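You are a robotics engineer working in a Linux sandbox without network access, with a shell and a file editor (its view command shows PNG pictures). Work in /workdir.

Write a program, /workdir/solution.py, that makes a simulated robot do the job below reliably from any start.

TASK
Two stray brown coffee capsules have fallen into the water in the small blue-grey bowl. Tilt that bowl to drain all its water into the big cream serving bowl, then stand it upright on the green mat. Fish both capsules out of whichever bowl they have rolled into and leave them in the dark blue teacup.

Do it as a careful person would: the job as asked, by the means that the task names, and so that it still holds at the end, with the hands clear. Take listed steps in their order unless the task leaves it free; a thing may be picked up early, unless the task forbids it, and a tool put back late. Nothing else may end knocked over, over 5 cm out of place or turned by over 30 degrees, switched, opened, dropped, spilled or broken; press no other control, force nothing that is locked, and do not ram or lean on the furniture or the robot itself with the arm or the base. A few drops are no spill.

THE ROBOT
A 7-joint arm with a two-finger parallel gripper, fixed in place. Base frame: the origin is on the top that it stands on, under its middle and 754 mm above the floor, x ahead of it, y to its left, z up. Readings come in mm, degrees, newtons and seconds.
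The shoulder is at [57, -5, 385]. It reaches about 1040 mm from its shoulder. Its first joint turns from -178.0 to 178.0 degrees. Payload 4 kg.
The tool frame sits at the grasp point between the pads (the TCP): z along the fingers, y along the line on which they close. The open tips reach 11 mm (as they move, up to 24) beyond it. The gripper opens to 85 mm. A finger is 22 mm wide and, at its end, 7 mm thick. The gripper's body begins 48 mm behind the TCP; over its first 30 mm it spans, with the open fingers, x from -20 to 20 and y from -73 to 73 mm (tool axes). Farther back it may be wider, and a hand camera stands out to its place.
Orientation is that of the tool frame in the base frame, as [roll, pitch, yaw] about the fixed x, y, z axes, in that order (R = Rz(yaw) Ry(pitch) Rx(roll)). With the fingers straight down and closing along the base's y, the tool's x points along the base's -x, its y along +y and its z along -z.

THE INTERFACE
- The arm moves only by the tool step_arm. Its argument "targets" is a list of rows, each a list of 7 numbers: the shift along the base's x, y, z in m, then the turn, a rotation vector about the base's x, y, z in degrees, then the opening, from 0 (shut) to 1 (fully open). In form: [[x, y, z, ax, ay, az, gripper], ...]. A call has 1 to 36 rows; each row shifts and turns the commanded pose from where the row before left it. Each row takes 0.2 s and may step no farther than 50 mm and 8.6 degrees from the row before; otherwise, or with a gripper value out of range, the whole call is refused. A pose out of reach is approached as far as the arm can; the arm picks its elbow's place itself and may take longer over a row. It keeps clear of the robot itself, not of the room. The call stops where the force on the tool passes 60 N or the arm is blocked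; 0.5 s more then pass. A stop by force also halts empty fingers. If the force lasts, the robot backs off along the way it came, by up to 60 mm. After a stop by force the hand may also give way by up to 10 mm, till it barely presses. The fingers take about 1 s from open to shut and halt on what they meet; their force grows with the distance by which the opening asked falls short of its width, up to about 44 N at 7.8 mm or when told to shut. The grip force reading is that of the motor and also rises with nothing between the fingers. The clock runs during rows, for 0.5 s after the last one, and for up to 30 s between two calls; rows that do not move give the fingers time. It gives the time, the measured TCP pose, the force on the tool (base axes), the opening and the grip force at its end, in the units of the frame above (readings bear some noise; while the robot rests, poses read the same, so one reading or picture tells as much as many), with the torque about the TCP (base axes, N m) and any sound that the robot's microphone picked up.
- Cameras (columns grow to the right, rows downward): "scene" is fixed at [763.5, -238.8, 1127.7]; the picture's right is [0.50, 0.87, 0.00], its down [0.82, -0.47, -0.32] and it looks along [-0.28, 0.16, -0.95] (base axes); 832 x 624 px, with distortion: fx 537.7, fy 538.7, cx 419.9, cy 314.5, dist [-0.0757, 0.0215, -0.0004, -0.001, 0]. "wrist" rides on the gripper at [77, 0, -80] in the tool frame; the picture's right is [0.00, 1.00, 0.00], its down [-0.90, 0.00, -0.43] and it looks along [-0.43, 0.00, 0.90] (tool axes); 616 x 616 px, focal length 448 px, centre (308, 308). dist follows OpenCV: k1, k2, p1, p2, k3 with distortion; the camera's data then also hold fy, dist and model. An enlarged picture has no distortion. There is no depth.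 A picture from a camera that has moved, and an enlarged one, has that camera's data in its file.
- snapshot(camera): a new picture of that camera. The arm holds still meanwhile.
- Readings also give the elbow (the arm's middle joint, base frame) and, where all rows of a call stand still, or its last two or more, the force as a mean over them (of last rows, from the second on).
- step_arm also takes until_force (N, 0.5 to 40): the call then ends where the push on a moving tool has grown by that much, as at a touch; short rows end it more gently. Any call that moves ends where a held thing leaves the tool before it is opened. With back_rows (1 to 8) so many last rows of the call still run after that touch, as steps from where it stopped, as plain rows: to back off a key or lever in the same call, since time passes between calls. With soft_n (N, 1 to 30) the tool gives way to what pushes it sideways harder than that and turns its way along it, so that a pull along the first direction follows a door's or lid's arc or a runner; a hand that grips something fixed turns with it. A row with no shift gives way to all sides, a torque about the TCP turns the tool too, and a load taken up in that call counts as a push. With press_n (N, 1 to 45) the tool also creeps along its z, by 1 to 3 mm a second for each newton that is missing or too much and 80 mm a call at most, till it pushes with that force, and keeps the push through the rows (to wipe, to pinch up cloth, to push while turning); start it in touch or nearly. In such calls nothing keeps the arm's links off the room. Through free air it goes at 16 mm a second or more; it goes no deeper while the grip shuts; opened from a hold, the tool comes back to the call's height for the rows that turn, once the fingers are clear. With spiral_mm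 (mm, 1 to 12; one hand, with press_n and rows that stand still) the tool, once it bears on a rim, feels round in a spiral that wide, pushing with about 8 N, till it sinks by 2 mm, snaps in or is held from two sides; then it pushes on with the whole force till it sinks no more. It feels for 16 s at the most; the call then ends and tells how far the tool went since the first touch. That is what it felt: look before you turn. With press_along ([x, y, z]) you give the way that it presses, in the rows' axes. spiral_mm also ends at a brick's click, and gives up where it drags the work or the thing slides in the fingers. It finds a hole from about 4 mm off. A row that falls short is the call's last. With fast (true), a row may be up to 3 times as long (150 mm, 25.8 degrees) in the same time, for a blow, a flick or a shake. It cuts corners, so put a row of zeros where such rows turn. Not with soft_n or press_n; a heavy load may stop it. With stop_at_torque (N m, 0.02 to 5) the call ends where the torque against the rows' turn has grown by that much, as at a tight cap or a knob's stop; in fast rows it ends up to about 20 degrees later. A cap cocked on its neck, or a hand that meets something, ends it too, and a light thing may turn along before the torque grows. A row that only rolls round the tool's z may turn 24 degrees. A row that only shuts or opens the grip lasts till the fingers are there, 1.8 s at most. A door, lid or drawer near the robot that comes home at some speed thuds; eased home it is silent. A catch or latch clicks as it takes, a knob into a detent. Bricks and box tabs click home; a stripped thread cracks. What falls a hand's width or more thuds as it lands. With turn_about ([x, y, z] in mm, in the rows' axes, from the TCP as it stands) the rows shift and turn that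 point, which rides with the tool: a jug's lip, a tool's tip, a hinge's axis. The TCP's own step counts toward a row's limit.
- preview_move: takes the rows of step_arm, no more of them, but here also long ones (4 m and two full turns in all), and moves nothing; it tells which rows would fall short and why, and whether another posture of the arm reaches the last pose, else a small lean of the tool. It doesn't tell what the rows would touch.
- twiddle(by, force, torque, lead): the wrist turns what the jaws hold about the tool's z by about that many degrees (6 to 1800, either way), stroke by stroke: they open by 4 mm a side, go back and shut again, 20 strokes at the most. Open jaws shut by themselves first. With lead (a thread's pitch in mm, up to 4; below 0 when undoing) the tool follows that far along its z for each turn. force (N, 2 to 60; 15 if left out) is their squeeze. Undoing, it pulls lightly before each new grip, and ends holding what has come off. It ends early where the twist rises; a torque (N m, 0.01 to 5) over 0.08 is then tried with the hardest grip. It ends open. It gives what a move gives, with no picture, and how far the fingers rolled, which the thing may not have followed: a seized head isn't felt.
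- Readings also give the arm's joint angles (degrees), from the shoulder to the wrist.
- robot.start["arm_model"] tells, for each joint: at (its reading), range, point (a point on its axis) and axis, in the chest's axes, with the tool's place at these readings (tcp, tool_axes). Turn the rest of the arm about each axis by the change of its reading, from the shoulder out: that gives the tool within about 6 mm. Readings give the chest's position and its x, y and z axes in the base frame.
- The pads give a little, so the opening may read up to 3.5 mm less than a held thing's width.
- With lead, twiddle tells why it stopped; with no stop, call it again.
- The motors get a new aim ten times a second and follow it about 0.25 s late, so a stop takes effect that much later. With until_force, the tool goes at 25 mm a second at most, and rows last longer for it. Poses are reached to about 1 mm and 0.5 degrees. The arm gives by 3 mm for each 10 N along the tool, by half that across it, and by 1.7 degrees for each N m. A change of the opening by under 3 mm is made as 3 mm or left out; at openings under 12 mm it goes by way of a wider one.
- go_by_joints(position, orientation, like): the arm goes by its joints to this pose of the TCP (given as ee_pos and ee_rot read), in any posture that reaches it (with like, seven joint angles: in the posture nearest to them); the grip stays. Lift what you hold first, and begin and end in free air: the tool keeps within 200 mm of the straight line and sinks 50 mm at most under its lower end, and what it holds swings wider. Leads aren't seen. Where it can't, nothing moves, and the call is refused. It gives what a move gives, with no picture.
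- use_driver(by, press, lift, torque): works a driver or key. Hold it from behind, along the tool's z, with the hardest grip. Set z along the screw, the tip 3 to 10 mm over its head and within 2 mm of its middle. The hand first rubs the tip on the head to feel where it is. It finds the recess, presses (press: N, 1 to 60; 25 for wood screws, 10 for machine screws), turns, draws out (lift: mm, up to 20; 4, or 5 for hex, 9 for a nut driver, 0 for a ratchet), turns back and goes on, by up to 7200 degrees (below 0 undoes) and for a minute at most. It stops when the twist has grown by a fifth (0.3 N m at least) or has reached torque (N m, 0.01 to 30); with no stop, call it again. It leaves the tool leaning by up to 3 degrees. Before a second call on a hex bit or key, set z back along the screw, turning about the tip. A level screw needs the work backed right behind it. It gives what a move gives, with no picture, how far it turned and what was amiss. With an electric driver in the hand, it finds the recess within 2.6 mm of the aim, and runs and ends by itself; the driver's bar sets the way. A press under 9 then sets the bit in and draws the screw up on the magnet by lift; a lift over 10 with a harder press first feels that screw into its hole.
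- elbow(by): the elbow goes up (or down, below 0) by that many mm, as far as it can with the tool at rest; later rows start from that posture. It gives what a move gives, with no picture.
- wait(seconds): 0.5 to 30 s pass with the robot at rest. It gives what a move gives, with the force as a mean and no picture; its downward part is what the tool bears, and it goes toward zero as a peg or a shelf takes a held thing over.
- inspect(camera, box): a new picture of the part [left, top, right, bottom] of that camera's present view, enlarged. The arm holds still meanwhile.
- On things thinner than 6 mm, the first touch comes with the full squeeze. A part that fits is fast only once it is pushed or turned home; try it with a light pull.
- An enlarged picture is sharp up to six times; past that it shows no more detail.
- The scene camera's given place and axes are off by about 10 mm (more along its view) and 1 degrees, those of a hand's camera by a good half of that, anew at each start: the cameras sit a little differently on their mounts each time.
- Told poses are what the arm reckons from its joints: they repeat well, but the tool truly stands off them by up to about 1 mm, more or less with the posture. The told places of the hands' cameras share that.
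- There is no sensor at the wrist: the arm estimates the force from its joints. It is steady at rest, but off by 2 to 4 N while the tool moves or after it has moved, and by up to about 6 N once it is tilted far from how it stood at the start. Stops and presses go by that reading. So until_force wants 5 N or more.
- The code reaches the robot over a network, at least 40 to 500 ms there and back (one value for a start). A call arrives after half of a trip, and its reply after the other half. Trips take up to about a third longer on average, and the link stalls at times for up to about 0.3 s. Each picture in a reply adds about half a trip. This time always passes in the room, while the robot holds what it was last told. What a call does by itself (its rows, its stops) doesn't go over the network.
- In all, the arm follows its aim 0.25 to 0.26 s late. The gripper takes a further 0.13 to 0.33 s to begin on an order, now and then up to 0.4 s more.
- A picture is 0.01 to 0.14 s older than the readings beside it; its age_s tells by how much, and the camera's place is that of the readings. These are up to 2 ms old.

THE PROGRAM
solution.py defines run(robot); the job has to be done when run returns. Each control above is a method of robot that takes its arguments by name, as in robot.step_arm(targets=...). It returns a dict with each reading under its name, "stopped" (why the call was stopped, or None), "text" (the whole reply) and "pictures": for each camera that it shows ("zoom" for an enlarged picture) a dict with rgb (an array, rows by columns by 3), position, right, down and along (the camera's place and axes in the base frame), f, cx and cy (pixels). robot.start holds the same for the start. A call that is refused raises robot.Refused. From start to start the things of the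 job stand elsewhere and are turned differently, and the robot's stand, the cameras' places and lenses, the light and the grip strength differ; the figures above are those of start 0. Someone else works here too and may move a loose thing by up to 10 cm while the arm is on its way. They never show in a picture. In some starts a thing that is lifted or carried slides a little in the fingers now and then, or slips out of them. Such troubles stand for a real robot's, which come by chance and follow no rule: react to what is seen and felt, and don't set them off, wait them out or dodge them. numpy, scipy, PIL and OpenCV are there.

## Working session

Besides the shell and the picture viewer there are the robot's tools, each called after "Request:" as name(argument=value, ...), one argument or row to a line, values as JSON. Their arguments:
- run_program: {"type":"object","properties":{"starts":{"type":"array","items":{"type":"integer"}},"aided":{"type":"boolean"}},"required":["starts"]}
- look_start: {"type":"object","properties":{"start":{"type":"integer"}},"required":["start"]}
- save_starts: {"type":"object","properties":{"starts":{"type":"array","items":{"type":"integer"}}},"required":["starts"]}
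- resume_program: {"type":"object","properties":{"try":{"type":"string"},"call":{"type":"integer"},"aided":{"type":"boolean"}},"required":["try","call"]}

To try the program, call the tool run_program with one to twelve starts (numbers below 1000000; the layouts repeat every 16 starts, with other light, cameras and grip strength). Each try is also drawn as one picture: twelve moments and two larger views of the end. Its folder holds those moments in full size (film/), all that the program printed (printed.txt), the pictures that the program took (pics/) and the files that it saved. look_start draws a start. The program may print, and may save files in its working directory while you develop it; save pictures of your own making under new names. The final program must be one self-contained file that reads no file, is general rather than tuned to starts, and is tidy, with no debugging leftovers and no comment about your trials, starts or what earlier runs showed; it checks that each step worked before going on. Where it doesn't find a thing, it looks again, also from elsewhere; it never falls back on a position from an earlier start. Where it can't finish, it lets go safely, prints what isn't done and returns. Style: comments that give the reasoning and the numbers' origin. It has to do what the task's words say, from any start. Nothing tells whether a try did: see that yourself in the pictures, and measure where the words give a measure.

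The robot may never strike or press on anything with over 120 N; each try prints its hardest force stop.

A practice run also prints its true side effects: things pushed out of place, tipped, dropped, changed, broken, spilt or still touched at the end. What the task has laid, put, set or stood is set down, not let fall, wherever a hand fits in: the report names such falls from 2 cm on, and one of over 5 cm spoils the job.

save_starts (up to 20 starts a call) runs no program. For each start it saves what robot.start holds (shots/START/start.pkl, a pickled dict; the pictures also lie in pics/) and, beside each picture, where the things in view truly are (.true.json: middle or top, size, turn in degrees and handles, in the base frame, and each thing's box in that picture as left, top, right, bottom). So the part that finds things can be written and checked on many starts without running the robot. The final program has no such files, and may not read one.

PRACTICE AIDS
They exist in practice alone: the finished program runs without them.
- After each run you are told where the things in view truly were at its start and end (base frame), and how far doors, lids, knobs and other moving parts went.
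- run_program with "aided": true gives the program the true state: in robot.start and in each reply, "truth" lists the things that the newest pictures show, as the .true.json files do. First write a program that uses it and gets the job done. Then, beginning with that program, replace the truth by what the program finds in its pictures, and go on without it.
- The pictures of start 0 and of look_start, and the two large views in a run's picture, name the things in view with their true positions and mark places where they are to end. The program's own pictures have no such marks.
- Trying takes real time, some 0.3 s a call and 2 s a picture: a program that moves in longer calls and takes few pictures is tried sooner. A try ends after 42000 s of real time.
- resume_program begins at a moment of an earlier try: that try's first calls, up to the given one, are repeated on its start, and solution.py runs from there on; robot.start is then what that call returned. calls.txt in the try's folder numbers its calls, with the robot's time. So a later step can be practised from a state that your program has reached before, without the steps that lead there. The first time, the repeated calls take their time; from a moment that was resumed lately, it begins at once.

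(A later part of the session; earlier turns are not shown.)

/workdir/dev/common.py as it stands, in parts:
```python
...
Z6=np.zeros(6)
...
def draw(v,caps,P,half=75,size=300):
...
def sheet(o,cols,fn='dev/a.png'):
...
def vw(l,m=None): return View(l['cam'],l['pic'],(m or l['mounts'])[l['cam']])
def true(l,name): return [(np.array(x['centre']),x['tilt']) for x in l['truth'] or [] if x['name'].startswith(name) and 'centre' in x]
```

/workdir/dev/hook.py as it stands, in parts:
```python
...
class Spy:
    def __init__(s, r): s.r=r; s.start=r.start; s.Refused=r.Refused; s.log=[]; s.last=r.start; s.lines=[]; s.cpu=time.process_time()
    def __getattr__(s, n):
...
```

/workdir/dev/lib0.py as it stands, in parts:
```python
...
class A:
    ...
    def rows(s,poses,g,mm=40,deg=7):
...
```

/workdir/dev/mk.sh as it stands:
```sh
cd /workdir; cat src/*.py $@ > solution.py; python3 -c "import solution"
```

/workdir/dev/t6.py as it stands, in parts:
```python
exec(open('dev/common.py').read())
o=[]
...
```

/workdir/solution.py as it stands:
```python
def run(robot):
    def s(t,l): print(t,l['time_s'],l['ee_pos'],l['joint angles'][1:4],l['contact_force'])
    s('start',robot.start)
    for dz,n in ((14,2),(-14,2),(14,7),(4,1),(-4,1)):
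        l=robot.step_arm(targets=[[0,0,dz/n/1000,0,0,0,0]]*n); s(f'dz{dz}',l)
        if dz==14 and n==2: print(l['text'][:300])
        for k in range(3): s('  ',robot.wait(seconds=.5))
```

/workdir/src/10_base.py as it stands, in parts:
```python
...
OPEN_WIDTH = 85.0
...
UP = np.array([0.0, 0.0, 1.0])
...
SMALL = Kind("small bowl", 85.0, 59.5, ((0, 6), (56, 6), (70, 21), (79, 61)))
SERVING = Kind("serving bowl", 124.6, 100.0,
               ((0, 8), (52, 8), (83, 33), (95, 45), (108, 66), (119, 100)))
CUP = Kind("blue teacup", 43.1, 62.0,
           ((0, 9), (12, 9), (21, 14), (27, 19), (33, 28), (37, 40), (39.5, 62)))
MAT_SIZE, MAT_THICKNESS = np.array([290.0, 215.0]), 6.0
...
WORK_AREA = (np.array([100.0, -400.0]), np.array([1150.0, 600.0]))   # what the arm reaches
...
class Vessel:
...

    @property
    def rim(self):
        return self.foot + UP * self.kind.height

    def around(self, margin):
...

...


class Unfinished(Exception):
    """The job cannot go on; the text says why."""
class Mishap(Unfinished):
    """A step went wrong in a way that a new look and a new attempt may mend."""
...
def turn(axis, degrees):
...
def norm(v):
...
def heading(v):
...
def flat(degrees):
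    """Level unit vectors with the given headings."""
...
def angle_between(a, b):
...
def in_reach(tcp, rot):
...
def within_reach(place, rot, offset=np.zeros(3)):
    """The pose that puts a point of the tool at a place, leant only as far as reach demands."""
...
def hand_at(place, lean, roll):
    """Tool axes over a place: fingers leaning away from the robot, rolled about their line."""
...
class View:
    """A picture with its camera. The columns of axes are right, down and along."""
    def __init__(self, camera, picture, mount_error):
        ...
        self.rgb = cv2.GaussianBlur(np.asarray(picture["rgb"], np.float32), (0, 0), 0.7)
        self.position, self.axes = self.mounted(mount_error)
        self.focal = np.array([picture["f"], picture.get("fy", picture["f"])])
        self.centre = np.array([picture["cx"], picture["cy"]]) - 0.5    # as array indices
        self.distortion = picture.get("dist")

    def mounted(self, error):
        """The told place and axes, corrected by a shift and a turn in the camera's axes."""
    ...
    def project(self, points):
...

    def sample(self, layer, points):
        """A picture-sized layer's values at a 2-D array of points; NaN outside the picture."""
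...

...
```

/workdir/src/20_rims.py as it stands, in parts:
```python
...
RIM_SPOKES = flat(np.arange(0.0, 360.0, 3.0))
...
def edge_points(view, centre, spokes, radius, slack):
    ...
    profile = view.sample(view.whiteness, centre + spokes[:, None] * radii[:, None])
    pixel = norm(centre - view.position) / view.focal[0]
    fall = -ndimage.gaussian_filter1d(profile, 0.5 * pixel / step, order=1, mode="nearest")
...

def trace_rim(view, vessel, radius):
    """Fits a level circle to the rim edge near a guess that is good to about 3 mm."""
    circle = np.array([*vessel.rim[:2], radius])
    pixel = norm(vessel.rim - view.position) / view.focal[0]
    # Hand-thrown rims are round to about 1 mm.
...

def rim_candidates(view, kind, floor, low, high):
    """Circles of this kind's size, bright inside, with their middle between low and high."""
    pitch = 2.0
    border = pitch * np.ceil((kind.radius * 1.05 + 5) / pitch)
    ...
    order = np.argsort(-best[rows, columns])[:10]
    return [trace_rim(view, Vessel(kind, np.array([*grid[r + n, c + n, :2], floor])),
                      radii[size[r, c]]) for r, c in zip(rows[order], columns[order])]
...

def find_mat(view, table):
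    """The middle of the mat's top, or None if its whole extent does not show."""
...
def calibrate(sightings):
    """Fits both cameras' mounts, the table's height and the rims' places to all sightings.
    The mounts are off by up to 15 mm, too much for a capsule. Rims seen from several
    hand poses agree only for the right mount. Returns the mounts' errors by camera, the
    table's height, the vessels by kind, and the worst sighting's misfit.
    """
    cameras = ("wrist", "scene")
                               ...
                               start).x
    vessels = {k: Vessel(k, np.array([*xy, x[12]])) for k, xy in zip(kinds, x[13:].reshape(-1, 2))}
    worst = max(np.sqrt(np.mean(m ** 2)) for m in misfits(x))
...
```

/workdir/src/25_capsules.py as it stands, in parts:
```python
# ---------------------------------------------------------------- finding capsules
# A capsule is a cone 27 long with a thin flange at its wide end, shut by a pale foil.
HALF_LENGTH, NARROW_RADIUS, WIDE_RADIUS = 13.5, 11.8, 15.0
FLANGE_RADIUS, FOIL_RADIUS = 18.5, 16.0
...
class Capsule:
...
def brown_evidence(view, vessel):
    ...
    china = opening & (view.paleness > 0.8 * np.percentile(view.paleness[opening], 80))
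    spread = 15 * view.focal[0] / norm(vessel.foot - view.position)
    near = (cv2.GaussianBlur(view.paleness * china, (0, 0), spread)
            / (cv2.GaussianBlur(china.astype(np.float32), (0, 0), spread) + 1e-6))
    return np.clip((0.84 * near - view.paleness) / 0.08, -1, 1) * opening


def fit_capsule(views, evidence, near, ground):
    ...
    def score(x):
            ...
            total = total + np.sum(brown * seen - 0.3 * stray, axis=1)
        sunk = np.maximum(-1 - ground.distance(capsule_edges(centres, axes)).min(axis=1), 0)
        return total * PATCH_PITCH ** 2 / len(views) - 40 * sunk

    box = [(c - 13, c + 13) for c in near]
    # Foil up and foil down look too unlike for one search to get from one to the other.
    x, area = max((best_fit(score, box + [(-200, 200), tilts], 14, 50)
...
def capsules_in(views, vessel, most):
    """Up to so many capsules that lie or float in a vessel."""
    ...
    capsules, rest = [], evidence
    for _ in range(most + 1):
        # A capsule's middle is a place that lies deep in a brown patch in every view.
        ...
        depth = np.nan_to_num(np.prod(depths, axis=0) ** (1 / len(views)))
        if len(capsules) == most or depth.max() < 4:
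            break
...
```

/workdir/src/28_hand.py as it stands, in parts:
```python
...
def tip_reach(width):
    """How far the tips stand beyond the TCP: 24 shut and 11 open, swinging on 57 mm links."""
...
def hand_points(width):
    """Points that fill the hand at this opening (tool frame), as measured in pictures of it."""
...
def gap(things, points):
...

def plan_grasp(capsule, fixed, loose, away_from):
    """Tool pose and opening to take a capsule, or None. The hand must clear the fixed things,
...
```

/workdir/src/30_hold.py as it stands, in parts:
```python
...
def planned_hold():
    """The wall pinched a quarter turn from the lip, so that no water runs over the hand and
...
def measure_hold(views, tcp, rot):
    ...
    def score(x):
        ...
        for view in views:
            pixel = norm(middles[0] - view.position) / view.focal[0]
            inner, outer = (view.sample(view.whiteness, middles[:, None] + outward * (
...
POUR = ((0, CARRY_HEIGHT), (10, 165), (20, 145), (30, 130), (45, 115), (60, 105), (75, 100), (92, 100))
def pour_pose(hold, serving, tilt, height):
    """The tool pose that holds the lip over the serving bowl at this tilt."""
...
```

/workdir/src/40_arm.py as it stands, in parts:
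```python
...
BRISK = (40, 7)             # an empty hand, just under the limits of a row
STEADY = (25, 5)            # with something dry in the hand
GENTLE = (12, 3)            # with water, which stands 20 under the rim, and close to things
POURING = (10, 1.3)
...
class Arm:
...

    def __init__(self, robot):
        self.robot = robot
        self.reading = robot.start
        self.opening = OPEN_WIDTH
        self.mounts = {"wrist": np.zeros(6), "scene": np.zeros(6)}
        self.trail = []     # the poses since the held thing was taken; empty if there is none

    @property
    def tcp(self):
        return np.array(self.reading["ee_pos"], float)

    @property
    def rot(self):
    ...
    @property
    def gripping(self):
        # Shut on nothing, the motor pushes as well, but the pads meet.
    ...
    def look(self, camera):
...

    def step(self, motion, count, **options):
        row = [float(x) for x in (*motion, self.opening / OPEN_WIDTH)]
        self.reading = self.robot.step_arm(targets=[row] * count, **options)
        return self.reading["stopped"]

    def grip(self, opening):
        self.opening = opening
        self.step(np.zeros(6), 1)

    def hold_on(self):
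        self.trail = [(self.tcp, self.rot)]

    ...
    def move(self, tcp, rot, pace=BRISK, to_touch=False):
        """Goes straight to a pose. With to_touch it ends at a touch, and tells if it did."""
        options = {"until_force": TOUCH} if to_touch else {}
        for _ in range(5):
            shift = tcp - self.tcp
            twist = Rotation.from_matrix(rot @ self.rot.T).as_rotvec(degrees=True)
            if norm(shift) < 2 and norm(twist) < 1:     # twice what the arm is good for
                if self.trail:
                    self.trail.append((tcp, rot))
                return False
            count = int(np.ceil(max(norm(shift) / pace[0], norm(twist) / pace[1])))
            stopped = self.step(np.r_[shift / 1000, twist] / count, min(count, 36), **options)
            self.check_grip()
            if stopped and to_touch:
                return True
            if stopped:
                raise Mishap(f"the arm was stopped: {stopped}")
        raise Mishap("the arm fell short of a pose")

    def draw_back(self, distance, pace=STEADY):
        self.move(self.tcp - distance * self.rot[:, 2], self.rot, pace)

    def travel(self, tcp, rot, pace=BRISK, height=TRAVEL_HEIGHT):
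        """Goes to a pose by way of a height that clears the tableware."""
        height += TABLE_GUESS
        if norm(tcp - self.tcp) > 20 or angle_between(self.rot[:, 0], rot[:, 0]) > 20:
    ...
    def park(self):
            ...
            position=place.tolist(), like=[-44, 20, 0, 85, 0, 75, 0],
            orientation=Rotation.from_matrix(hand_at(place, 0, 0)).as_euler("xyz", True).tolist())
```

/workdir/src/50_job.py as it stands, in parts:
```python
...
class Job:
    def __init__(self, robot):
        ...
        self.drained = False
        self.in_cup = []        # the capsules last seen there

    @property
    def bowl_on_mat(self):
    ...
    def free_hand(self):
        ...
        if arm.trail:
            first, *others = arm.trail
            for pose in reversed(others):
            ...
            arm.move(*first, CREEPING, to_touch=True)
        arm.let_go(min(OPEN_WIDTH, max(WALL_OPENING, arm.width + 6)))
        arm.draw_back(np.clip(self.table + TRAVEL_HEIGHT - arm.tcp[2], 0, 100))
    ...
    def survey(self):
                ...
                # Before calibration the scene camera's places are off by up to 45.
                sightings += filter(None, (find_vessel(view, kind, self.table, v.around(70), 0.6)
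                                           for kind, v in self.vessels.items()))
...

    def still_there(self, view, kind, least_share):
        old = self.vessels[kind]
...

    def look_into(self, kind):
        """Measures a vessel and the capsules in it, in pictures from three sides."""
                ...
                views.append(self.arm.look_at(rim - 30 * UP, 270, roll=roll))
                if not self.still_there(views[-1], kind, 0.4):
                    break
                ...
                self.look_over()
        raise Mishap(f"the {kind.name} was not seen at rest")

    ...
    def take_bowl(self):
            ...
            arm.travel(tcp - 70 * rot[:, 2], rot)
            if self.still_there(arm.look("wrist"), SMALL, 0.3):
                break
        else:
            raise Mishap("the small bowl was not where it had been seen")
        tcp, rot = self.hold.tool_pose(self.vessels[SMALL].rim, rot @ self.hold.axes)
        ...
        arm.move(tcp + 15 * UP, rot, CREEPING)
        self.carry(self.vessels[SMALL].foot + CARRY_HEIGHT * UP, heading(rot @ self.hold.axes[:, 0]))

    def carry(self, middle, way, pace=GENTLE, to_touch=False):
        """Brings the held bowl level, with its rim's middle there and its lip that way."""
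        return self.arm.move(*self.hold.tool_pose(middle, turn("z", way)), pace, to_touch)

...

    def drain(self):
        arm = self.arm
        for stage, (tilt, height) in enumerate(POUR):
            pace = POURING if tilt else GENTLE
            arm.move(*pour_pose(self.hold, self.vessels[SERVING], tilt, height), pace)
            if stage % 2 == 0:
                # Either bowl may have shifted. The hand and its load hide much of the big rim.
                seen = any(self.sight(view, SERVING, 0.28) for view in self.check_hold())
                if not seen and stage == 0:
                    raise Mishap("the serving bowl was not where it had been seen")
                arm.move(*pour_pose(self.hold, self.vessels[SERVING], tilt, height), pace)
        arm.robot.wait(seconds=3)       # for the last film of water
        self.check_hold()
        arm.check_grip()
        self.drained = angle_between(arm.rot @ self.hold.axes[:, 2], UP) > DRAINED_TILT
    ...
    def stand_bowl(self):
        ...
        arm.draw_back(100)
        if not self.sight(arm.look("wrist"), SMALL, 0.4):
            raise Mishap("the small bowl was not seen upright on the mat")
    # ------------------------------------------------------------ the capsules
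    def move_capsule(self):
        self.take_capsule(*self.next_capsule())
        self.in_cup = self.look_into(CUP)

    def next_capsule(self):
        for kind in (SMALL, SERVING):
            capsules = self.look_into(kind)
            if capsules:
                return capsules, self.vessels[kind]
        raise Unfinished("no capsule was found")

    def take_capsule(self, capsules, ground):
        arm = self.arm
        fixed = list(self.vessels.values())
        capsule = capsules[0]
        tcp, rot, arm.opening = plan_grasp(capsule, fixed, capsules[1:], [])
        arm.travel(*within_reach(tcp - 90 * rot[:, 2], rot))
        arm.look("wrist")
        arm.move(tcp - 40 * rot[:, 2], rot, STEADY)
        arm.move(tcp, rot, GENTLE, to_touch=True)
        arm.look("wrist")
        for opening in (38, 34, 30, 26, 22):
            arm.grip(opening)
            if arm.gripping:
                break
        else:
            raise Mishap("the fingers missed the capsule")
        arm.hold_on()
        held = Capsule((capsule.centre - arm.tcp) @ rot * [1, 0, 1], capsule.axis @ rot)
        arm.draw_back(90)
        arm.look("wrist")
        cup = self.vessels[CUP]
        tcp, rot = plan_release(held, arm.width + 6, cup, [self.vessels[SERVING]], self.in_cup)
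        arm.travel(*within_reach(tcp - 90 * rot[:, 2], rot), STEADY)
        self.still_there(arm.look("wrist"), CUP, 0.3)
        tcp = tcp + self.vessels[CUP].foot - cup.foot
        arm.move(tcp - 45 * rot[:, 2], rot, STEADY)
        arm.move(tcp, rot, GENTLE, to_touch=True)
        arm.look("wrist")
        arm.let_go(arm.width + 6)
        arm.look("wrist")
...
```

View /workdir/dev/a.png

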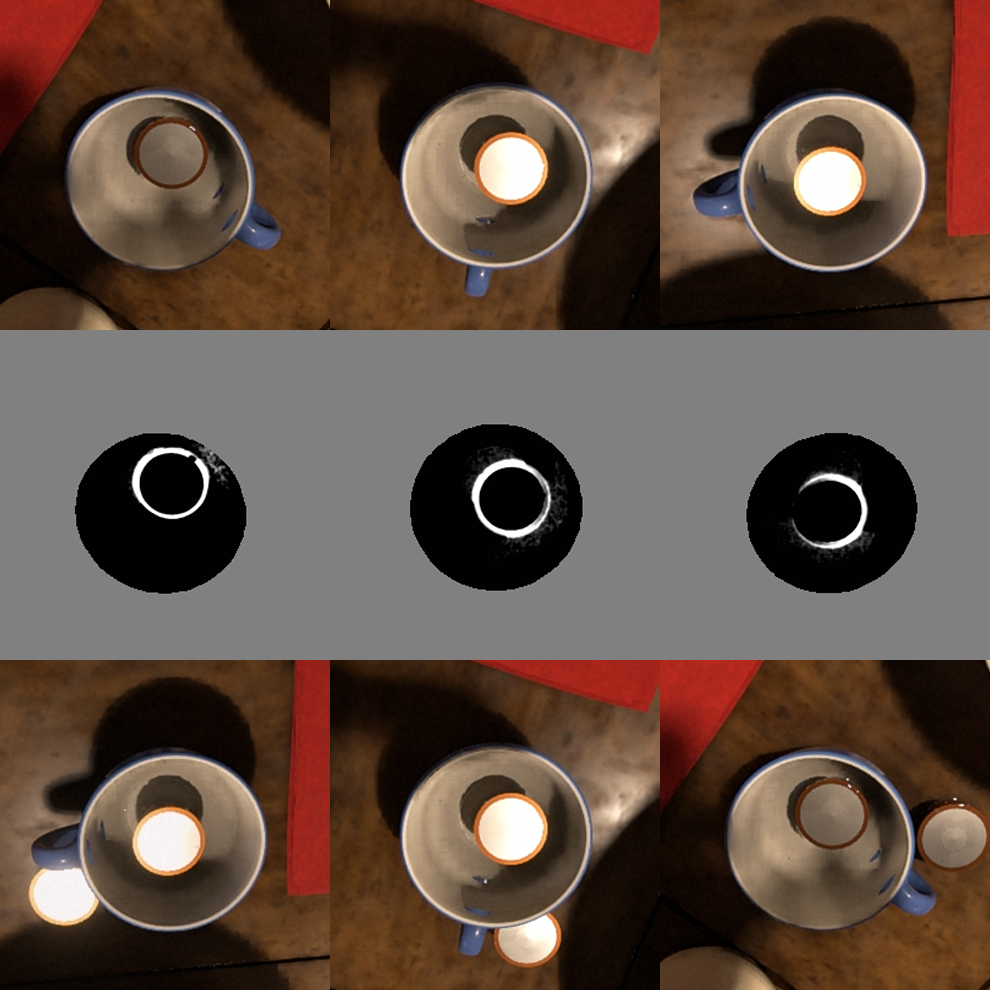

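```bash
cd /workdir && cat > dev/ed.py <<'E'
def sub(f,a,b,c=1):
    f='/workdir/src/'+f; s=open(f).read(); assert s.count(a)>=1,(f,a); assert c==0 or s.count(a)==c,(f,a,s.count(a)); open(f,'w').write(s.replace(a,b))
def between(f,a,b,new):
    f='/workdir/src/'+f; s=open(f).read(); i=s.index(a); j=s.index(b,i) if b else len(s); open(f,'w').write(s[:i]+new+s[j:])
E
python3 - <<'E'
exec(open('dev/ed.py').read())
sub('10_base.py','''        self.position, self.axes = self.mounted(mount_error)
''','''        self.position, self.axes = self.mounted(mount_error)
        self.calibrated = mount_error.any()
''')
between('20_rims.py','def rim_candidates','    pitch = 2.0','''def rims_in(view, kind, floor, area, least_share):
    """Circles of this kind's size, bright inside, with their middle in the area and at least
    that share of their edge seen. The best seen comes first."""
    low, high = area
''')
between('20_rims.py','    return [trace_rim(view, Vessel','def find_mat','''    found = [trace_rim(view, Vessel(kind, np.array([*grid[r + n, c + n, :2], floor])),
                       radii[size[r, c]]) for r, c in zip(rows[order], columns[order])]
    tolerance = 1.5 + kind.radius * (0.02 if view.calibrated else 0.06)
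    found = [s for s in found if s.share >= least_share and abs(s.radius - kind.radius) < tolerance]
    return sorted(found, key=lambda s: -s.share)


def blue_area(view, vessel):
    """Square mm of blue glaze seen round a rim, out to where a handle would end."""
    radii = vessel.kind.radius + np.arange(-5, 30)
    colours = view.sample(view.rgb, vessel.rim + RIM_SPOKES[:, None] * radii[:, None])
    # The white lip tells the colour cast of lamp and camera.
    white = np.nanmedian(colours[:, :4], axis=(0, 1)) + 1
    if white[2] < 0.4 * white[0] + 10:      # too brown or dark for china
        return 0.0
    red, _, blue = np.moveaxis(colours * white[0] / white, 2, 0)
    return np.sum((blue > 1.6 * red + 10) * radii) * 2 * np.pi / len(RIM_SPOKES)


def find_vessel(view, kind, table):
    """The sighting of this kind anywhere on the table, or None."""
    # Chance edges make up to 0.4 of a circle.
    found = rims_in(view, kind, table, WORK_AREA, 0.45)
    if kind is CUP:
        # The other cup, the jug and the sugar bowl are as wide, but have no blue on them.
        blue = [blue_area(view, s.vessel) for s in found]
        found = [s for s, b in zip(found, blue) if b > max(30, 0.6 * max(blue))]
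    return found[0] if found else None


''')
between('20_rims.py','''    hand poses agree only''','''    """
    cameras''','''    hand poses agree only for the right mount. Returns the mounts' errors by camera, the
    table's height, and each sighting's misfit.
''')
between('20_rims.py','    vessels = {k: Vessel(k, np',None,'''    return (dict(zip(cameras, x[:12].reshape(2, 6))), x[12],
            [np.sqrt(np.mean(m ** 2)) for m in misfits(x)])

''')
sub('25_capsules.py','# ---------------------------------------------------------------- finding capsules','\n# ---------------------------------------------------------------- finding capsules')
sub('25_capsules.py','''    return np.clip((0.84 * near - view.paleness) / 0.08, -1, 1) * opening
''','''    least = np.where(view.rgb[..., 0] > 245, 0, -1)         # glare hides the colour
    return (np.clip((0.84 * near - view.paleness) / 0.08, least, 1) * opening).astype(np.float32)


def depth_in_brown(layer, pixel):
    """For each pixel, how deep it lies in a brown patch, or in a brown ring round a foil."""
    labels, _ = ndimage.label(layer > 0)
    brown = (np.bincount(labels.ravel())[labels] * pixel ** 2 > 15) & (labels > 0)  # no specks
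    if not brown.any():
        return np.zeros_like(layer)
    grown = ndimage.distance_transform_edt(~brown) * pixel < FLANGE_RADIUS
    return np.maximum(ndimage.distance_transform_edt(grown) * pixel - FLANGE_RADIUS, 0)
''')
between('25_capsules.py','    for _ in range(most + 1):','        if len(capsules) == most','''    for _ in range(most + 2):
        # A capsule's middle is a place that lies deep in brown in all views.
        depth = np.mean([np.nan_to_num(view.sample(
            depth_in_brown(layer, view.pixel_size(vessel.foot)), places))
            for view, layer in zip(views, rest)], axis=0)
''')
sub('10_base.py','''    def sample(self''','''    def pixel_size(self, point):
        return norm(point - self.position) / self.focal[0]

    def sample(self''')
sub('20_rims.py','norm(centre - view.position) / view.focal[0]','view.pixel_size(centre)')
sub('20_rims.py','norm(vessel.rim - view.position) / view.focal[0]','view.pixel_size(vessel.rim)')
sub('30_hold.py','norm(middles[0] - view.position) / view.focal[0]','view.pixel_size(middles[0])')
sub('25_capsules.py','15 * view.focal[0] / norm(vessel.foot - view.position)','15 / view.pixel_size(vessel.foot)')
between('28_hand.py','def plan_grasp',None,'''def grasp_postures(capsule, tried):
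    """Tool axes for a capsule with their costs, best first. Costs are in rough mm of room
    that one would give up to avoid them."""
    postures = []
    for lean, sideways, roll in product(range(-20, 56, 5), (0, -12, 12), range(-90, 91, 6)):
        rot = hand_at(capsule.centre, lean, roll) @ turn("x", sideways)
        if in_reach(capsule.centre - 13 * rot[:, 2], rot):
            # Across the cone is the surest hold, end to end the next; aslant it may pop out.
            slant = abs(90 - angle_between(rot[:, 1], capsule.axis))
            cost = (min(slant, 105 - slant) ** 2 / 30 + 0.2 * abs(lean) + 0.2 * abs(sideways)
                    + 0.02 * abs(roll) + sum(8 * (rot[:, 1] @ line) ** 8 for line in tried))
            postures.append((cost, rot))
    return sorted(postures, key=lambda posture: posture[0])


def plan_grasp(capsule, fixed, loose, tried):
    """Tool pose and opening to take a capsule, or None. The hand must clear the fixed things,
    should clear the loose ones, and should not shut along a line that was tried in vain."""
    best, best_cost = None, np.inf
    for posture, rot in grasp_postures(capsule, tried):
        if posture >= best_cost:
            break
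        # Beside the flange the pads lie on the body: a firmer hold, and narrower in the cup.
        # With the flange on top they meet it early, and need not go so deep.
        axis = capsule.axis @ rot
        aim = np.array([-5 * axis[0], 0, 6 * min(axis[2], 0) - tip_reach(30)])
        for depth, opening, aside in product((13, 10, 7, 4), (54, 46), (0, -4, 4)):
            cost = posture + (13 - depth) ** 2 / 6 + 0.4 * (54 - opening) + 0.8 * abs(aside)
            if cost >= best_cost:
                continue
            tcp = capsule.centre + rot @ (aim + [0, aside, depth])
            coming = np.vstack([hand_points(opening) - back * UP for back in (0, 20, 45)])
            coming, shut = (tcp + p @ rot.T for p in (coming, hand_points(28)))
            room = min(gap(fixed, coming), gap(fixed, shut))
            cost += 3 * max(4 - room, 0) + 3 * max(3 - gap(loose, coming), 0)
            cost += 1.5 * max(1 - gap(loose, shut), 0)
            if room > 1 and cost < best_cost:
                best, best_cost = (tcp, rot, opening), cost
    return best


def plan_release(held, opening, cup, fixed, inside):
    """The tool pose that brings a held capsule (tool frame) lowest in the cup, with the opened
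    hand clear of the fixed things and both clear of the capsules inside."""
    best, best_cost = None, np.inf
    hand = hand_points(round(opening))
    edges = held.edges
    load = np.vstack([edges, (edges + np.roll(edges, len(edges) // 2, axis=0)) / 2])
    for lean, roll, aside in product(range(0, 51, 4), range(-90, 91, 30), range(-15, 16, 5)):
        rot = hand_at(cup.foot, lean, roll)
        # The first one goes a little to one side, to leave room for the second.
        posture = 0.1 * lean + 0.02 * abs(roll) - (0 if inside else 0.2 * abs(aside))
        base = cup.foot + aside * flat(heading(rot[:, 0])) - rot @ held.centre
        for height in range(76, 22, -2):
            tcp = base + UP * height
            fingers, capsule = tcp + hand @ rot.T, tcp + load @ rot.T
            both = np.vstack([fingers, capsule])
            if gap([cup], both) < 2 or gap(inside, both) < 1 or gap(fixed, fingers) < 6:
                break
            if height + posture < best_cost and in_reach(tcp, rot):
                best, best_cost = (tcp, rot), height + posture
    if best is None:
        raise Mishap("the hand has no room at the teacup")
    return best


''')
between('40_arm.py','    def __init__','    @property\n    def width','''    def __init__(self, robot):
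        self.robot = robot
        self.reading = robot.start
        self.tcp, self.rot = self.measured_pose()       # as commanded
        self.opening = OPEN_WIDTH
        self.mounts = {"wrist": np.zeros(6), "scene": np.zeros(6)}
        self.trail = []     # the poses since the held thing was taken; empty if there is none

    def measured_pose(self):
        return np.array(self.reading["ee_pos"], float), turn("xyz", self.reading["ee_rot"])

''')
between('40_arm.py','    def step(self','    def grip','''    def step(self, motion, count, **options):
        """Runs so many equal rows, and tells why they were stopped, if they were."""
        row = [float(x) for x in (*motion, self.opening / OPEN_WIDTH)]
        for done in range(0, count, 36):
            self.reading = self.robot.step_arm(targets=[row] * min(count - done, 36), **options)
            if self.reading["stopped"]:
                self.tcp, self.rot = self.measured_pose()
                break
        return self.reading["stopped"]

''')
between('40_arm.py','        options = {"until_force"','    def draw_back','''        shift = tcp - self.tcp
        twist = Rotation.from_matrix(rot @ self.rot.T).as_rotvec(degrees=True)
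        if norm(shift) < 0.5 and norm(twist) < 0.3:
            return False
        count = int(np.ceil(max(norm(shift) / pace[0], norm(twist) / pace[1])))
        self.tcp, self.rot = tcp, rot
        stopped = self.step(np.r_[shift / 1000, twist] / count, count,
                            **({"until_force": TOUCH} if to_touch else {}))
        self.check_grip()
        if stopped and not to_touch:
            raise Mishap(f"the arm was {stopped}")
        # Loaded and far out, the shoulder sticks by up to 10. More is a pose not reached.
        reached, turned = self.measured_pose()
        if norm(reached - self.tcp) > 15 or Rotation.from_matrix(turned @ self.rot.T).magnitude() > 0.07:
            self.tcp, self.rot = reached, turned
            raise Mishap("the arm fell short of a pose")
        if self.trail:
            self.trail.append((self.tcp, self.rot))
        return bool(stopped)

''')
sub('40_arm.py','''.as_euler("xyz", True).tolist())
''','''.as_euler("xyz", True).tolist())
        self.tcp, self.rot = self.measured_pose()
''')
between('50_job.py','            first, *others = arm.trail','        arm.let_go(min','''            (tcp, rot), *others = arm.trail
            # It may have slid down in the fingers, so feel for the last 40.
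            for pose in reversed([(tcp + 40 * UP, rot), *(p for p in others if p[0][2] > tcp[2] + 40)]):
                arm.move(*pose, GENTLE)
            arm.move(tcp, rot, CREEPING, to_touch=True)
''')
between('50_job.py','                sightings += filter','    def still_there','''                for kind, vessel in self.vessels.items():
                    sightings += rims_in(view, kind, self.table, vessel.around(70), 0.6)[:1]
            while len(sightings) >= 12:
                mounts, table, misfits = calibrate(sightings)
                if max(misfits) < 1.2:
                    self.arm.mounts, self.table = mounts, table
                    self.look_over()
                    self.bare_spot = self.vessels[SMALL].foot
                    return
                # Rims are round to under 1. One that fits worse was mistaken, or moved meanwhile.
                del sightings[np.argmax(misfits)]
        raise Unfinished("the pictures of the rims do not agree")

    def sight(self, view, kind, least_share=0.42):
        """Updates a vessel's place if this picture shows it near where it was last seen."""
        old = self.vessels[kind]
        floor = self.mat[2] if norm(old.foot - self.mat) < MAT_SIZE[1] / 2 else self.table
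        # Someone may have moved it by up to 100.
        found = rims_in(view, kind, floor, old.around(110), least_share)
        if found:
            self.vessels[kind] = found[0].vessel
        return bool(found)

''')
between('50_job.py','    def still_there','    def look_into','''    def still_there(self, view, kind):
        """Whether a vessel stands where it was last seen, to within what a grasp can bear."""
        old = self.vessels[kind]
        if not self.sight(view, kind):
            raise Mishap(f"the {kind.name} was not where it had been seen")
        return norm(self.vessels[kind].foot[:2] - old.foot[:2]) < 5

''')
between('50_job.py','                if not self.still_there(views[-1]','        raise Mishap(f"the {kind.name} was not seen at rest','''                # The first picture may correct the place; the others must agree with it.
                if not self.still_there(views[-1], kind) and len(views) > 1:
                    break
            else:
                return capsules_in(views, self.vessels[kind], 2)
''')
sub('50_job.py','SMALL, 0.3):','SMALL):')
sub('50_job.py','SMALL, 0.4):','SMALL):')
sub('50_job.py','"the small bowl was not where it had been seen"','"the small bowl was not seen at rest"')
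sub('50_job.py','''heading(rot @ self.hold.axes[:, 0]))
''','''heading(rot @ self.hold.axes[:, 0]))
        self.check_hold()
        if self.hold.middle[2] - planned_hold().middle[2] > 12:
            raise Mishap("the small bowl slid down in the fingers")
''')
between('50_job.py','    def drain','        arm.robot.wait(seconds=3)','''    def drain(self):
        arm = self.arm
        for stage, (tilt, height) in enumerate(POUR):
            arm.move(*pour_pose(self.hold, self.vessels[SERVING], tilt, height),
                     POURING if tilt else GENTLE)
            if stage % 2 == 0:
                # Either bowl may have shifted. The hand and its load hide much of the big rim.
                seen = any(self.sight(view, SERVING, 0.28) for view in self.check_hold())
                if not seen and stage == 0:
                    raise Mishap("the serving bowl was not where it had been seen")
                tcp, rot = pour_pose(self.hold, self.vessels[SERVING], tilt, height)
                if norm(tcp - arm.tcp) > 20:        # less is made good in the next stage
                    arm.move(tcp, rot, GENTLE)
''')
between('50_job.py','    def move_capsule','def run','''    def move_capsule(self):
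        count = len(self.in_cup)
        found = self.find_capsules()
        if found:
            self.put_in_cup(self.take_capsule(*found))
        self.in_cup = self.look_into(CUP)
        if len(self.in_cup) <= count:
            if not found:
                raise Unfinished("a capsule was not found")
            raise Mishap("the capsule was not seen in the teacup")

    def find_capsules(self):
        for kind in sorted((SMALL, SERVING), key=lambda k: norm(self.vessels[k].foot - self.arm.tcp)):
            capsules = self.look_into(kind)
            if capsules:
                return capsules, self.vessels[kind]
        return None

    def hover(self, tcp, rot, kind, pace):
        """Goes to just before a pose in a vessel, and tells whether the vessel is still there."""
        self.arm.travel(*within_reach(tcp - 100 * rot[:, 2], rot), pace)
        return self.still_there(self.arm.look("wrist"), kind)

    def take_capsule(self, capsules, ground):
        """Lifts one of the capsules out, and returns how it sits in the tool frame."""
        arm = self.arm
        for capsule in capsules:
            grasp = plan_grasp(capsule, self.vessels.values(),
                               [c for c in capsules if c is not capsule], self.tried)
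            if grasp:
                break
        else:
            raise Unfinished("the hand has no room at a capsule")
        tcp, rot, arm.opening = grasp
        if not self.hover(tcp, rot, ground.kind, BRISK):
            raise Mishap(f"the {ground.kind.name} was moved")
        arm.move(tcp, rot, GENTLE, to_touch=True)
        # Shutting in steps, from under the flange's width on, keeps the squeeze near the
        # least that the jaws can do: the capsule is thin aluminium.
        for opening in (34, 30, 26, 22):
            arm.grip(opening)
            if arm.gripping:
                break
        else:
            self.tried.append(rot[:, 1])
            raise Mishap("the fingers missed the capsule")
        arm.hold_on()
        held = Capsule((capsule.centre - arm.tcp) @ rot * [1, 0, 1], capsule.axis @ rot)
        arm.draw_back(90)
        self.tried = []
        return held

    def put_in_cup(self, held):
        arm = self.arm
        opening = arm.width + 5
        for _ in range(3):
            cup = self.vessels[CUP]
            tcp, rot = plan_release(held, opening, cup, [self.vessels[SERVING]], self.in_cup)
            if self.hover(tcp, rot, CUP, STEADY):
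                break
        else:
            raise Mishap("the teacup was not seen at rest")
        arm.move(tcp + self.vessels[CUP].foot - cup.foot, rot, GENTLE, to_touch=True)
        # Stopped with its middle well over the rim, it might roll off outside.
        if (arm.tcp + rot @ held.centre)[2] > cup.rim[2] + 15:
            raise Mishap("the capsule did not go into the teacup")
        arm.let_go(opening)
        arm.draw_back(90, GENTLE)


''')
sub('50_job.py','''        self.in_cup = []        # the capsules last seen there
''','''        self.in_cup = []        # the capsules last seen there
        self.tried = []         # lines along which the fingers missed the present capsule
''')
E
sh dev/mk.sh dev/hook.py
cat > dev/t1.py <<'E'
exec(open('dev/common.py').read())
for s in range(20):
    st=pickle.load(open(f'shots/{s}/start.pkl','rb')); v=View('scene',st['pictures']['scene'],Z6)
    T=json.load(open(glob.glob(f'shots/{s}/**/*scene*.true.json',recursive=True)[0])); T=T['things'] if isinstance(T,dict) else T
    c=[x for x in T if x['name']=='teacup'][0]['centre']
    R=rims_in(v,CUP,-5,WORK_AREA,.45)
    print(s,[(round(norm(r.vessel.foot[:2]-c[:2])),round(r.share,2),round(blue_area(v,r.vessel))) for r in R if blue_area(v,r.vessel)>0 or norm(r.vessel.foot[:2]-c[:2])<60],[round(f.share,2) if (f:=find_vessel(v,k,-5)) else None for k in (SMALL,SERVING)],find_mat(v,-5) is not None)
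E
python3 dev/t1.py
cat > dev/t7.py <<'E'
# capsule finder on all look_into triples of the given runs
exec(open('dev/common.py').read())
from multiprocessing import Pool
def one(run):
    L=load(run); out=[]; i=0
    while i<len(L)-2:
        if all(l['name'].startswith('look_into') for l in L[i:i+3]):
            l=L[i+2]; vs=[vw(x) for x in L[i:i+3]]
            ves=min(l['V'].values(),key=lambda v:norm(vs[1].project(v.rim)-300))
            t0=time.process_time(); C=capsules_in(vs,ves,2); dt=time.process_time()-t0
            tr=[t for t in true(l,'coffee') if norm(t[0][:2]-ves.foot[:2])<ves.kind.radius]
            res=[]
            for c in C:
                t=min(tr,key=lambda t:norm(t[0]-c.centre),default=(np.zeros(3),0)); res.append((c.centre-t[0],round(angle_between(c.axis,UP)),t[1]))
            bad=len(C)!=len(tr) or any(norm(r[0])>4.5 or abs(r[1]-r[2])>14 for r in res)
            out.append((bad,f'{run} #{i} {ves.kind.name} {dt:.1f}s n{len(C)}/{len(tr)} {res}',[draw(v,C,np.mean([t[0] for t in tr] or [ves.foot],0),70,240) for v in vs],[norm(r[0]) for r in res]))
            i+=3
        else: i+=1
    return out
runs=[r.split('/')[1] for p in sys.argv[1:] for r in sorted(glob.glob(f'runs/{p}*/log.pkl'))]
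cv2.setNumThreads(1)
R=sum(Pool(2).map(one,runs,1),[])
for r in R:
    if r[0]: print(r[1].replace('array',''))
e=sum((r[3] for r in R),[]); print(len(R),'triples',sum(r[0] for r in R),'bad;',len(e),'capsules, err pct',np.percentile(e,[50,90,100]))
o=sum((r[2] for r in R if r[0]),[])
if o: sheet(o[:30],6)
E
python3 dev/t7.py 010_start3
```

```text
0 [(10, 1.0, 117)] [1.0, 1.0] True
1 [(31, 1.0, 196)] [1.0, 0.98] True
2 [(10, 1.0, 87)] [1.0, 1.0] True
3 [(22, 1.0, 482), (284, 0.51, 3)] [0.84, 1.0] True
4 [(9, 1.0, 47)] [0.94, 1.0] True
5 [(1, 0.99, 132)] [1.0, 0.99] True
6 [(43, 0.98, 233)] [1.0, 0.88] True
7 [(31, 0.99, 208)] [1.0, 1.0] True
8 [(33, 1.0, 211)] [0.92, 1.0] True
9 [(20, 1.0, 383)] [1.0, 1.0] True
10 [(33, 1.0, 268)] [0.98, 1.0] True
11 [(9, 0.98, 354)] [1.0, 1.0] True
12 [(23, 1.0, 145)] [1.0, 1.0] True
13 [(19, 1.0, 216)] [1.0, 0.98] True
14 [(17, 1.0, 100)] [0.83, 0.78] True
15 [(5, 1.0, 214)] [0.99, 1.0] True
16 [(18, 0.99, 97)] [1.0, 0.95] True
17 [(31, 1.0, 429)] [1.0, 1.0] True
18 [(29, 1.0, 135)] [1.0, 1.0] True
19 [(11, 1.0, 287)] [1.0, 1.0] True
010_start3 #36 blue teacup 1.3s n0/1 []
010_start3 #51 blue teacup 1.2s n0/1 []
8 triples 2 bad; 3 capsules, err pct [1.  2.7 3.1]
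```

```bash
cd /workdir && python3 - <<'E'
exec(open('dev/common.py').read())
L=load('010_start3')
vs=[vw(L[i]) for i in (36,37,38)]; l=L[38]; cup=l['V'][CUP]
bf=best_fit
def best_fit(score,b,*a):
    x,s=bf(score,b,*a); 
    print(np.mean(b[:3],1),b[4],x,round(s),bf(score,[(772,776),(172,176),(13,18),(-200,200),(0,3)])if b[4][0]==0 else '');return x,s
capsules_in(vs,cup,2); print(cup.foot)
E
```

```text
[778.4 173.6  36.4] (0, 35) [774.4 177.7  24.3 -71.5  27.6] 91 (array([775.9, 175.4,  18. , 100.8,   2.9]), np.float64(14.767397413818589))
[778.4 173.6  36.4] (35, 90) [774.7 178.2  27.9 -73.6  35. ] 80 
[778.4 173.6  36.4] (90, 145) [ 780.9  176.    26.3 -119.1   90.2] -106 
[778.4 173.6  36.4] (145, 180) [776.7 174.9  38.  149.5 173.9] -100 
[773.5 182.7  -5.6]
```

```bash
cd /workdir && python3 - <<'E'
exec(open('dev/common.py').read())
L=load('010_start3'); o=[]
vs=[vw(L[i]) for i in (36,37,38)]; l=L[38]; cup=l['V'][CUP]; print(l['mounts'],[x for x in l['truth'] if x['name'].startswith('coffee')])
c=Capsule(np.array([774.,174,15]),UP)
for v in vs: o.append(draw(v,[c],c.centre+UP*13,30,400))
sheet(o,3)
E
```

```text
{'wrist': array([ -5.3,   0.2, -11.1,  -0.1,   0.5,  -0.7]), 'scene': array([ 7.4, 12.3, -8.8, -0. , -0.2, -0.4])} [{'name': 'coffee capsule', 'centre': [776.0, -52.0, 30.0], 'size': [37.0, 37.0, 27.0], 'yaw': -165.0, 'tilt': 66, 'foot_top_z': [2.0, 59.0]}, {'name': 'coffee capsule', 'centre': [774.0, 174.0, 15.0], 'size': [37.0, 37.0, 27.0], 'yaw': 2.0, 'tilt': 0, 'foot_top_z': [1.0, 28.0]}]
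```

View /workdir/dev/a.png

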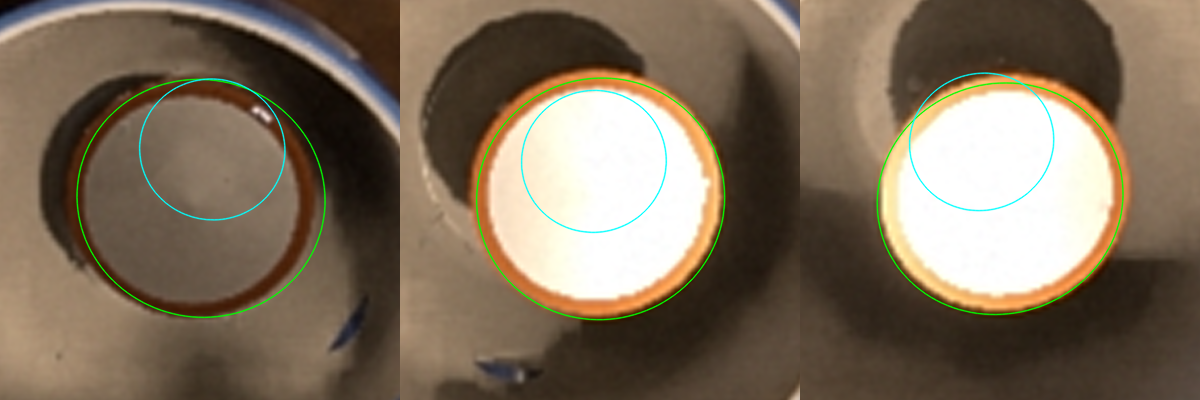

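```bash
cd /workdir && python3 - <<'E'
exec(open('dev/ed.py').read())
sub('10_base.py','((0, 9), (12, 9), (21, 14), (27, 19), (33, 28)','((0, 7), (20, 7), (27, 16), (33, 28)')
sub('25_capsules.py','np.maximum(-1 - ground','np.maximum(-2 - ground')
sub('25_capsules.py','''    box = [(c - 13, c + 13) for c in near]
''','''    box = list(zip(near - [13, 13, 22], near + [13, 13, 10]))      # what shows is its upper part
''')
E
python3 - <<'E'
exec(open('dev/common.py').read())
L=load('010_start3')
vs=[vw(L[i]) for i in (36,37,38)]; l=L[38]; cup=l['V'][CUP]
bf=best_fit
def best_fit(score,b,*a):
    x,s=bf(score,b,*a); print(b[4],x,round(s));return x,s
capsules_in(vs,cup,2)
E
python3 dev/t7.py 010_start3; sh dev/mk.sh dev/hook.py
```

```text
(0, 35) [774.4 177.8  24.2 -71.8  27.9] 91
(35, 90) [775.1 178.3  28.  -77.7  35.8] 79
(90, 145) [ 780.7  176.2   26.9 -118.3   90.1] -106
(145, 180) [774.8 174.6  37.8  50.9 174.2] -97
010_start3 #36 blue teacup 1.0s n0/1 []
010_start3 #51 blue teacup 1.0s n1/1 [(([-1.6, -1.8,  5.5]), 25, 0)]
8 triples 2 bad; 4 capsules, err pct [2.1 5.1 6. ]
```

Request:
run_program(
  starts=[0,2,5,6],
  aided=true,
)

```text
start 0: the program ran to its end; ended at 898 s after 488 calls; force stops 0; side effects: none; picture: runs/012_start0/film.png
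truly, at the start (base frame, mm): washing-up bowl middle [447.0, -84.0, 26.0], turned -6.0 degrees; serving bowl middle [853.0, -130.0, 46.0], turned -2.0 degrees; table mat top [339.0, 179.0, 2.0], turned -6.0 degrees; coffee capsule middle [467.0, -86.0, 28.0], turned -28.0 degrees; teacup middle [820.0, 91.0, 27.0], turned 107.0 degrees; coffee capsule middle [427.0, -82.0, 28.0], turned -25.0 degrees
truly, at the end (base frame, mm): washing-up bowl middle [339.0, 181.0, 32.0], turned -98.0 degrees; serving bowl middle [853.0, -130.0, 46.0], turned -2.0 degrees; table mat top [339.0, 179.0, 2.0], turned -6.0 degrees; coffee capsule middle [910.0, -126.0, 29.0], turned -30.0 degrees; teacup middle [820.0, 91.0, 27.0], turned 107.0 degrees; coffee capsule middle [898.0, -93.0, 29.0], turned -156.0 degrees
truly, parts that move: clip jar clasp turns from 0 (shut) to 140 (open) degrees: 0 at the start, 0 to 0 on the way, 0 at the end; clip jar lid turns from 0 (shut) to 215 (open) degrees: -0 at the start, -0 to -0 on the way, -0 at the end
While draining the small bowl: the small bowl swivelled in the fingers.
While draining the small bowl: the small bowl swivelled in the fingers.
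While draining the small bowl: the small bowl swivelled in the fingers.
While draining the small bowl: the small bowl swivelled in the fingers.
While draining the small bowl: the small bowl swivelled in the fingers.
While draining the small bowl: the small bowl swivelled in the fingers.
While putting both capsules into the teacup: the serving bowl was not where it had been seen.
While putting both capsules into the teacup: the serving bowl was not where it had been seen.
While putting both capsules into the teacup: the serving bowl was not where it had been seen.
While putting both capsules into the teacup: the serving bowl was not where it had been seen.
While putting both capsules into the teacup: the serving bowl was not where it had been seen.
Stopped, as too many attempts failed. Not done: putting both capsules into the teacup.

start 2: the program ran to its end; ended at 83 s after 44 calls; force stops 0; side effects: water bowl is still touched; picture: runs/012_start2/film.png
truly, at the start (base frame, mm): washing-up bowl middle [462.0, -27.0, 22.0], turned -3.0 degrees; serving bowl middle [912.0, -68.0, 42.0], turned -107.0 degrees; table mat top [342.0, 230.0, -2.0], turned -3.0 degrees; coffee capsule middle [481.0, -29.0, 23.0], turned -26.0 degrees; teacup middle [784.0, 174.0, 23.0], turned -71.0 degrees; coffee capsule middle [441.0, -26.0, 23.0], turned -23.0 degrees; clip jar clasp middle [397.0, 405.0, 55.0], turned to 0.0 degrees (shut 0.0, open 140.0); clip jar lid middle [400.0, 453.0, 57.0], turned to -0.0 degrees (shut 0.0, open 215.0); wine glass middle [262.0, 405.0, 71.0], turned -3.0 degrees; water jug middle [571.0, 452.0, 97.0], turned -13.0 degrees; wine glass middle [278.0, 500.0, 71.0], turned -3.0 degrees; clip jar middle [400.0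, 453.0, 21.0], turned 87.0 degrees; teacup middle [551.0, 298.0, 23.0], turned -33.0 degrees; table mat middle [342.0, 230.0, -5.0], turned -3.0 degrees
truly, at the end (base frame, mm): washing-up bowl middle [922.0, 5.0, 117.0], turned 76.0 degrees; serving bowl middle [912.0, -68.0, 42.0], turned -107.0 degrees; table mat top [342.0, 230.0, -2.0], turned -3.0 degrees; coffee capsule middle [945.0, 24.0, 117.0], turned 58.0 degrees; teacup middle [784.0, 174.0, 23.0], turned -71.0 degrees; coffee capsule middle [935.0, -42.0, 118.0], turned 100.0 degrees; napkin middle [1011.0, 191.0, -7.0], its own corners [[909.0, 90.0, -8.0], [915.0, 90.0, -7.0], [913.0, 97.0, -6.0], [910.0, 101.0, -4.0]], 26% lying open; teaspoon middle [689.0, 179.0, -1.0], turned 91.0 degrees; sugar bowl lid middle [822.0, 297.0, 68.0], turned -3.0 degrees; sugar bowl middle [822.0, 297.0, 24.0], turned -3.0 degrees; teaspoon middle [644.0, 182.0, -1.0], turned 87.0 degrees; blueberry middle [567.0, 162.0, 2.0], turned -3.0 degrees; blueberry middle [543.0, 163.0, 2.0], turned -123.0 degrees; berry dish middle [543.0, 163.0, 2.0], turned -3.0 degrees; blueberry middle [530.0, 143.0, 2.0], turned 157.0 degrees; milk jug middle [693.0, 329.0, 42.0], turned -23.0 degrees
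truly, parts that move: clip jar clasp turns from 0 (shut) to 140 (open) degrees: 0 at the start, 0 to 0 on the way, 0 at the end; clip jar lid turns from 0 (shut) to 215 (open) degrees: -0 at the start, -0 to -0 on the way, -0 at the end
While draining the small bowl: the arm was stopped in row 15: the arm was blocked; the commanded pose is now the measured one.
Stopped, as the arm fell short of a pose. Not done: draining the small bowl; standing it on the mat; putting both capsules into the teacup.
_path>.Mishap: the arm fell short of a pose

During handling of the above exception, another exception occurred:

Traceback (most recent call last):
  File "solution.py", line 1151, in run
    try: _run(s)
         ~~~~^^^
  File "solution.py", line 1119, in run
    job.free_hand()
    ~~~~~~~~~~~~~^^
  File "solution.py", line 878, in free_hand
    arm.move(*pose, GENTLE)
    ~~~~~~~~^^^^^^^^^^^^^^^
  File "solution.py", line 783, in move
    raise Mishap(f"the arm was {stopped}")
<run_path>.Mishap: the arm was stopped in row 2: the arm was blocked; the commanded pose is now the measured one

start 5: the program ran to its end; ended at 540 s after 308 calls; force stops 0; side effects: none; picture: runs/012_start5/film.png
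truly, at the start (base frame, mm): washing-up bowl middle [469.0, -7.0, 22.0], turned 0.0 degrees; serving bowl middle [739.0, 4.0, 42.0], turned 0.0 degrees; table mat top [333.0, 242.0, -2.0], turned 0.0 degrees; coffee capsule middle [489.0, -7.0, 27.0], turned -23.0 degrees; teacup middle [801.0, 210.0, 23.0], turned 92.0 degrees; coffee capsule middle [449.0, -8.0, 27.0], turned -10.0 degrees; wine glass middle [243.0, 412.0, 71.0], turned 0.0 degrees; clip jar clasp middle [378.0, 420.0, 56.0], turned to 0.0 degrees (shut 0.0, open 140.0); wine glass middle [252.0, 507.0, 71.0], turned 0.0 degrees; clip jar lid middle [378.0, 468.0, 58.0], turned to -0.0 degrees (shut 0.0, open 215.0); clip jar middle [378.0, 468.0, 21.0], turned 90.0 degrees; water jug middle [548.0, 478.0, 97.0], turned -10.0 degrees; table mat middle [333.0, 242.0, -5.0], turned 0.0 degrees
truly, at the end (base frame, mm): washing-up bowl middle [334.0, 244.0, 28.0], turned -88.0 degrees; serving bowl middle [739.0, 4.0, 42.0], turned 0.0 degrees; table mat top [333.0, 242.0, -2.0], turned 0.0 degrees; coffee capsule middle [763.0, 26.0, 27.0], turned 82.0 degrees; teacup middle [801.0, 210.0, 23.0], turned 92.0 degrees; coffee capsule middle [734.0, 47.0, 27.0], turned -7.0 degrees
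truly, parts that move: clip jar clasp turns from 0 (shut) to 140 (open) degrees: 0 at the start, 0 to 0 on the way, 0 at the end; clip jar lid turns from 0 (shut) to 215 (open) degrees: -0 at the start, -0 to -0 on the way, -0 at the end
While draining the small bowl: the small bowl slid down in the fingers.
While draining the small bowl: the mat was not felt under the bowl.
While putting both capsules into the teacup: the serving bowl was not where it had been seen.
While putting both capsules into the teacup: the serving bowl was not where it had been seen.
While putting both capsules into the teacup: the serving bowl was not where it had been seen.
While putting both capsules into the teacup: the serving bowl was not where it had been seen.
While putting both capsules into the teacup: the serving bowl was not where it had been seen.
While putting both capsules into the teacup: the serving bowl was not where it had been seen.
While putting both capsules into the teacup: the serving bowl was not where it had been seen.
While putting both capsules into the teacup: the serving bowl was not where it had been seen.
While putting both capsules into the teacup: the serving bowl was not where it had been seen.
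Stopped, as too many attempts failed. Not done: putting both capsules into the teacup.

start 6: the program ran to its end; ended at 852 s after 421 calls; force stops 0; side effects: none; picture: runs/012_start6/film.png
truly, at the start (base frame, mm): washing-up bowl middle [422.0, 39.0, 26.0], turned 4.0 degrees; serving bowl middle [719.0, 50.0, 46.0], turned 179.0 degrees; table mat top [271.0, 280.0, 2.0], turned 4.0 degrees; coffee capsule middle [441.0, 40.0, 32.0], turned -13.0 degrees; teacup middle [722.0, 296.0, 27.0], turned 3.0 degrees; coffee capsule middle [402.0, 38.0, 32.0], turned 6.0 degrees; wine glass middle [171.0, 444.0, 75.0], turned 4.0 degrees; clip jar clasp middle [305.0, 461.0, 60.0], turned to 0.0 degrees (shut 0.0, open 140.0)
truly, at the end (base frame, mm): washing-up bowl middle [265.0, 282.0, 32.0], turned -77.0 degrees; serving bowl middle [719.0, 50.0, 46.0], turned 179.0 degrees; table mat top [271.0, 280.0, 2.0], turned 4.0 degrees; coffee capsule middle [754.0, 96.0, 32.0], turned 108.0 degrees; teacup middle [722.0, 296.0, 27.0], turned 3.0 degrees; coffee capsule middle [705.0, 105.0, 32.0], turned 68.0 degrees
truly, parts that move: clip jar clasp turns from 0 (shut) to 140 (open) degrees: 0 at the start, 0 to 0 on the way, 0 at the end; clip jar lid turns from 0 (shut) to 215 (open) degrees: -0 at the start, -0 to -0 on the way, -0 at the end; lighter trigger slides from 0 (shut) to 9 (open) mm: -0 at the start, -0 to -0 on the way, -0 at the end
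While draining the small bowl: the small bowl swivelled in the fingers.
While draining the small bowl: the small bowl swivelled in the fingers.
While draining the small bowl: the small bowl swivelled in the fingers.
While draining the small bowl: the small bowl swivelled in the fingers.
While putting both capsules into the teacup: the serving bowl was not where it had been seen.
While putting both capsules into the teacup: the serving bowl was not where it had been seen.
While putting both capsules into the teacup: the serving bowl was not where it had been seen.
While putting both capsules into the teacup: the serving bowl was not where it had been seen.
While putting both capsules into the teacup: the serving bowl was not where it had been seen.
While putting both capsules into the teacup: the serving bowl was not where it had been seen.
While putting both capsules into the teacup: the serving bowl was not where it had been seen.
Stopped, as too many attempts failed. Not done: putting both capsules into the teacup.
```

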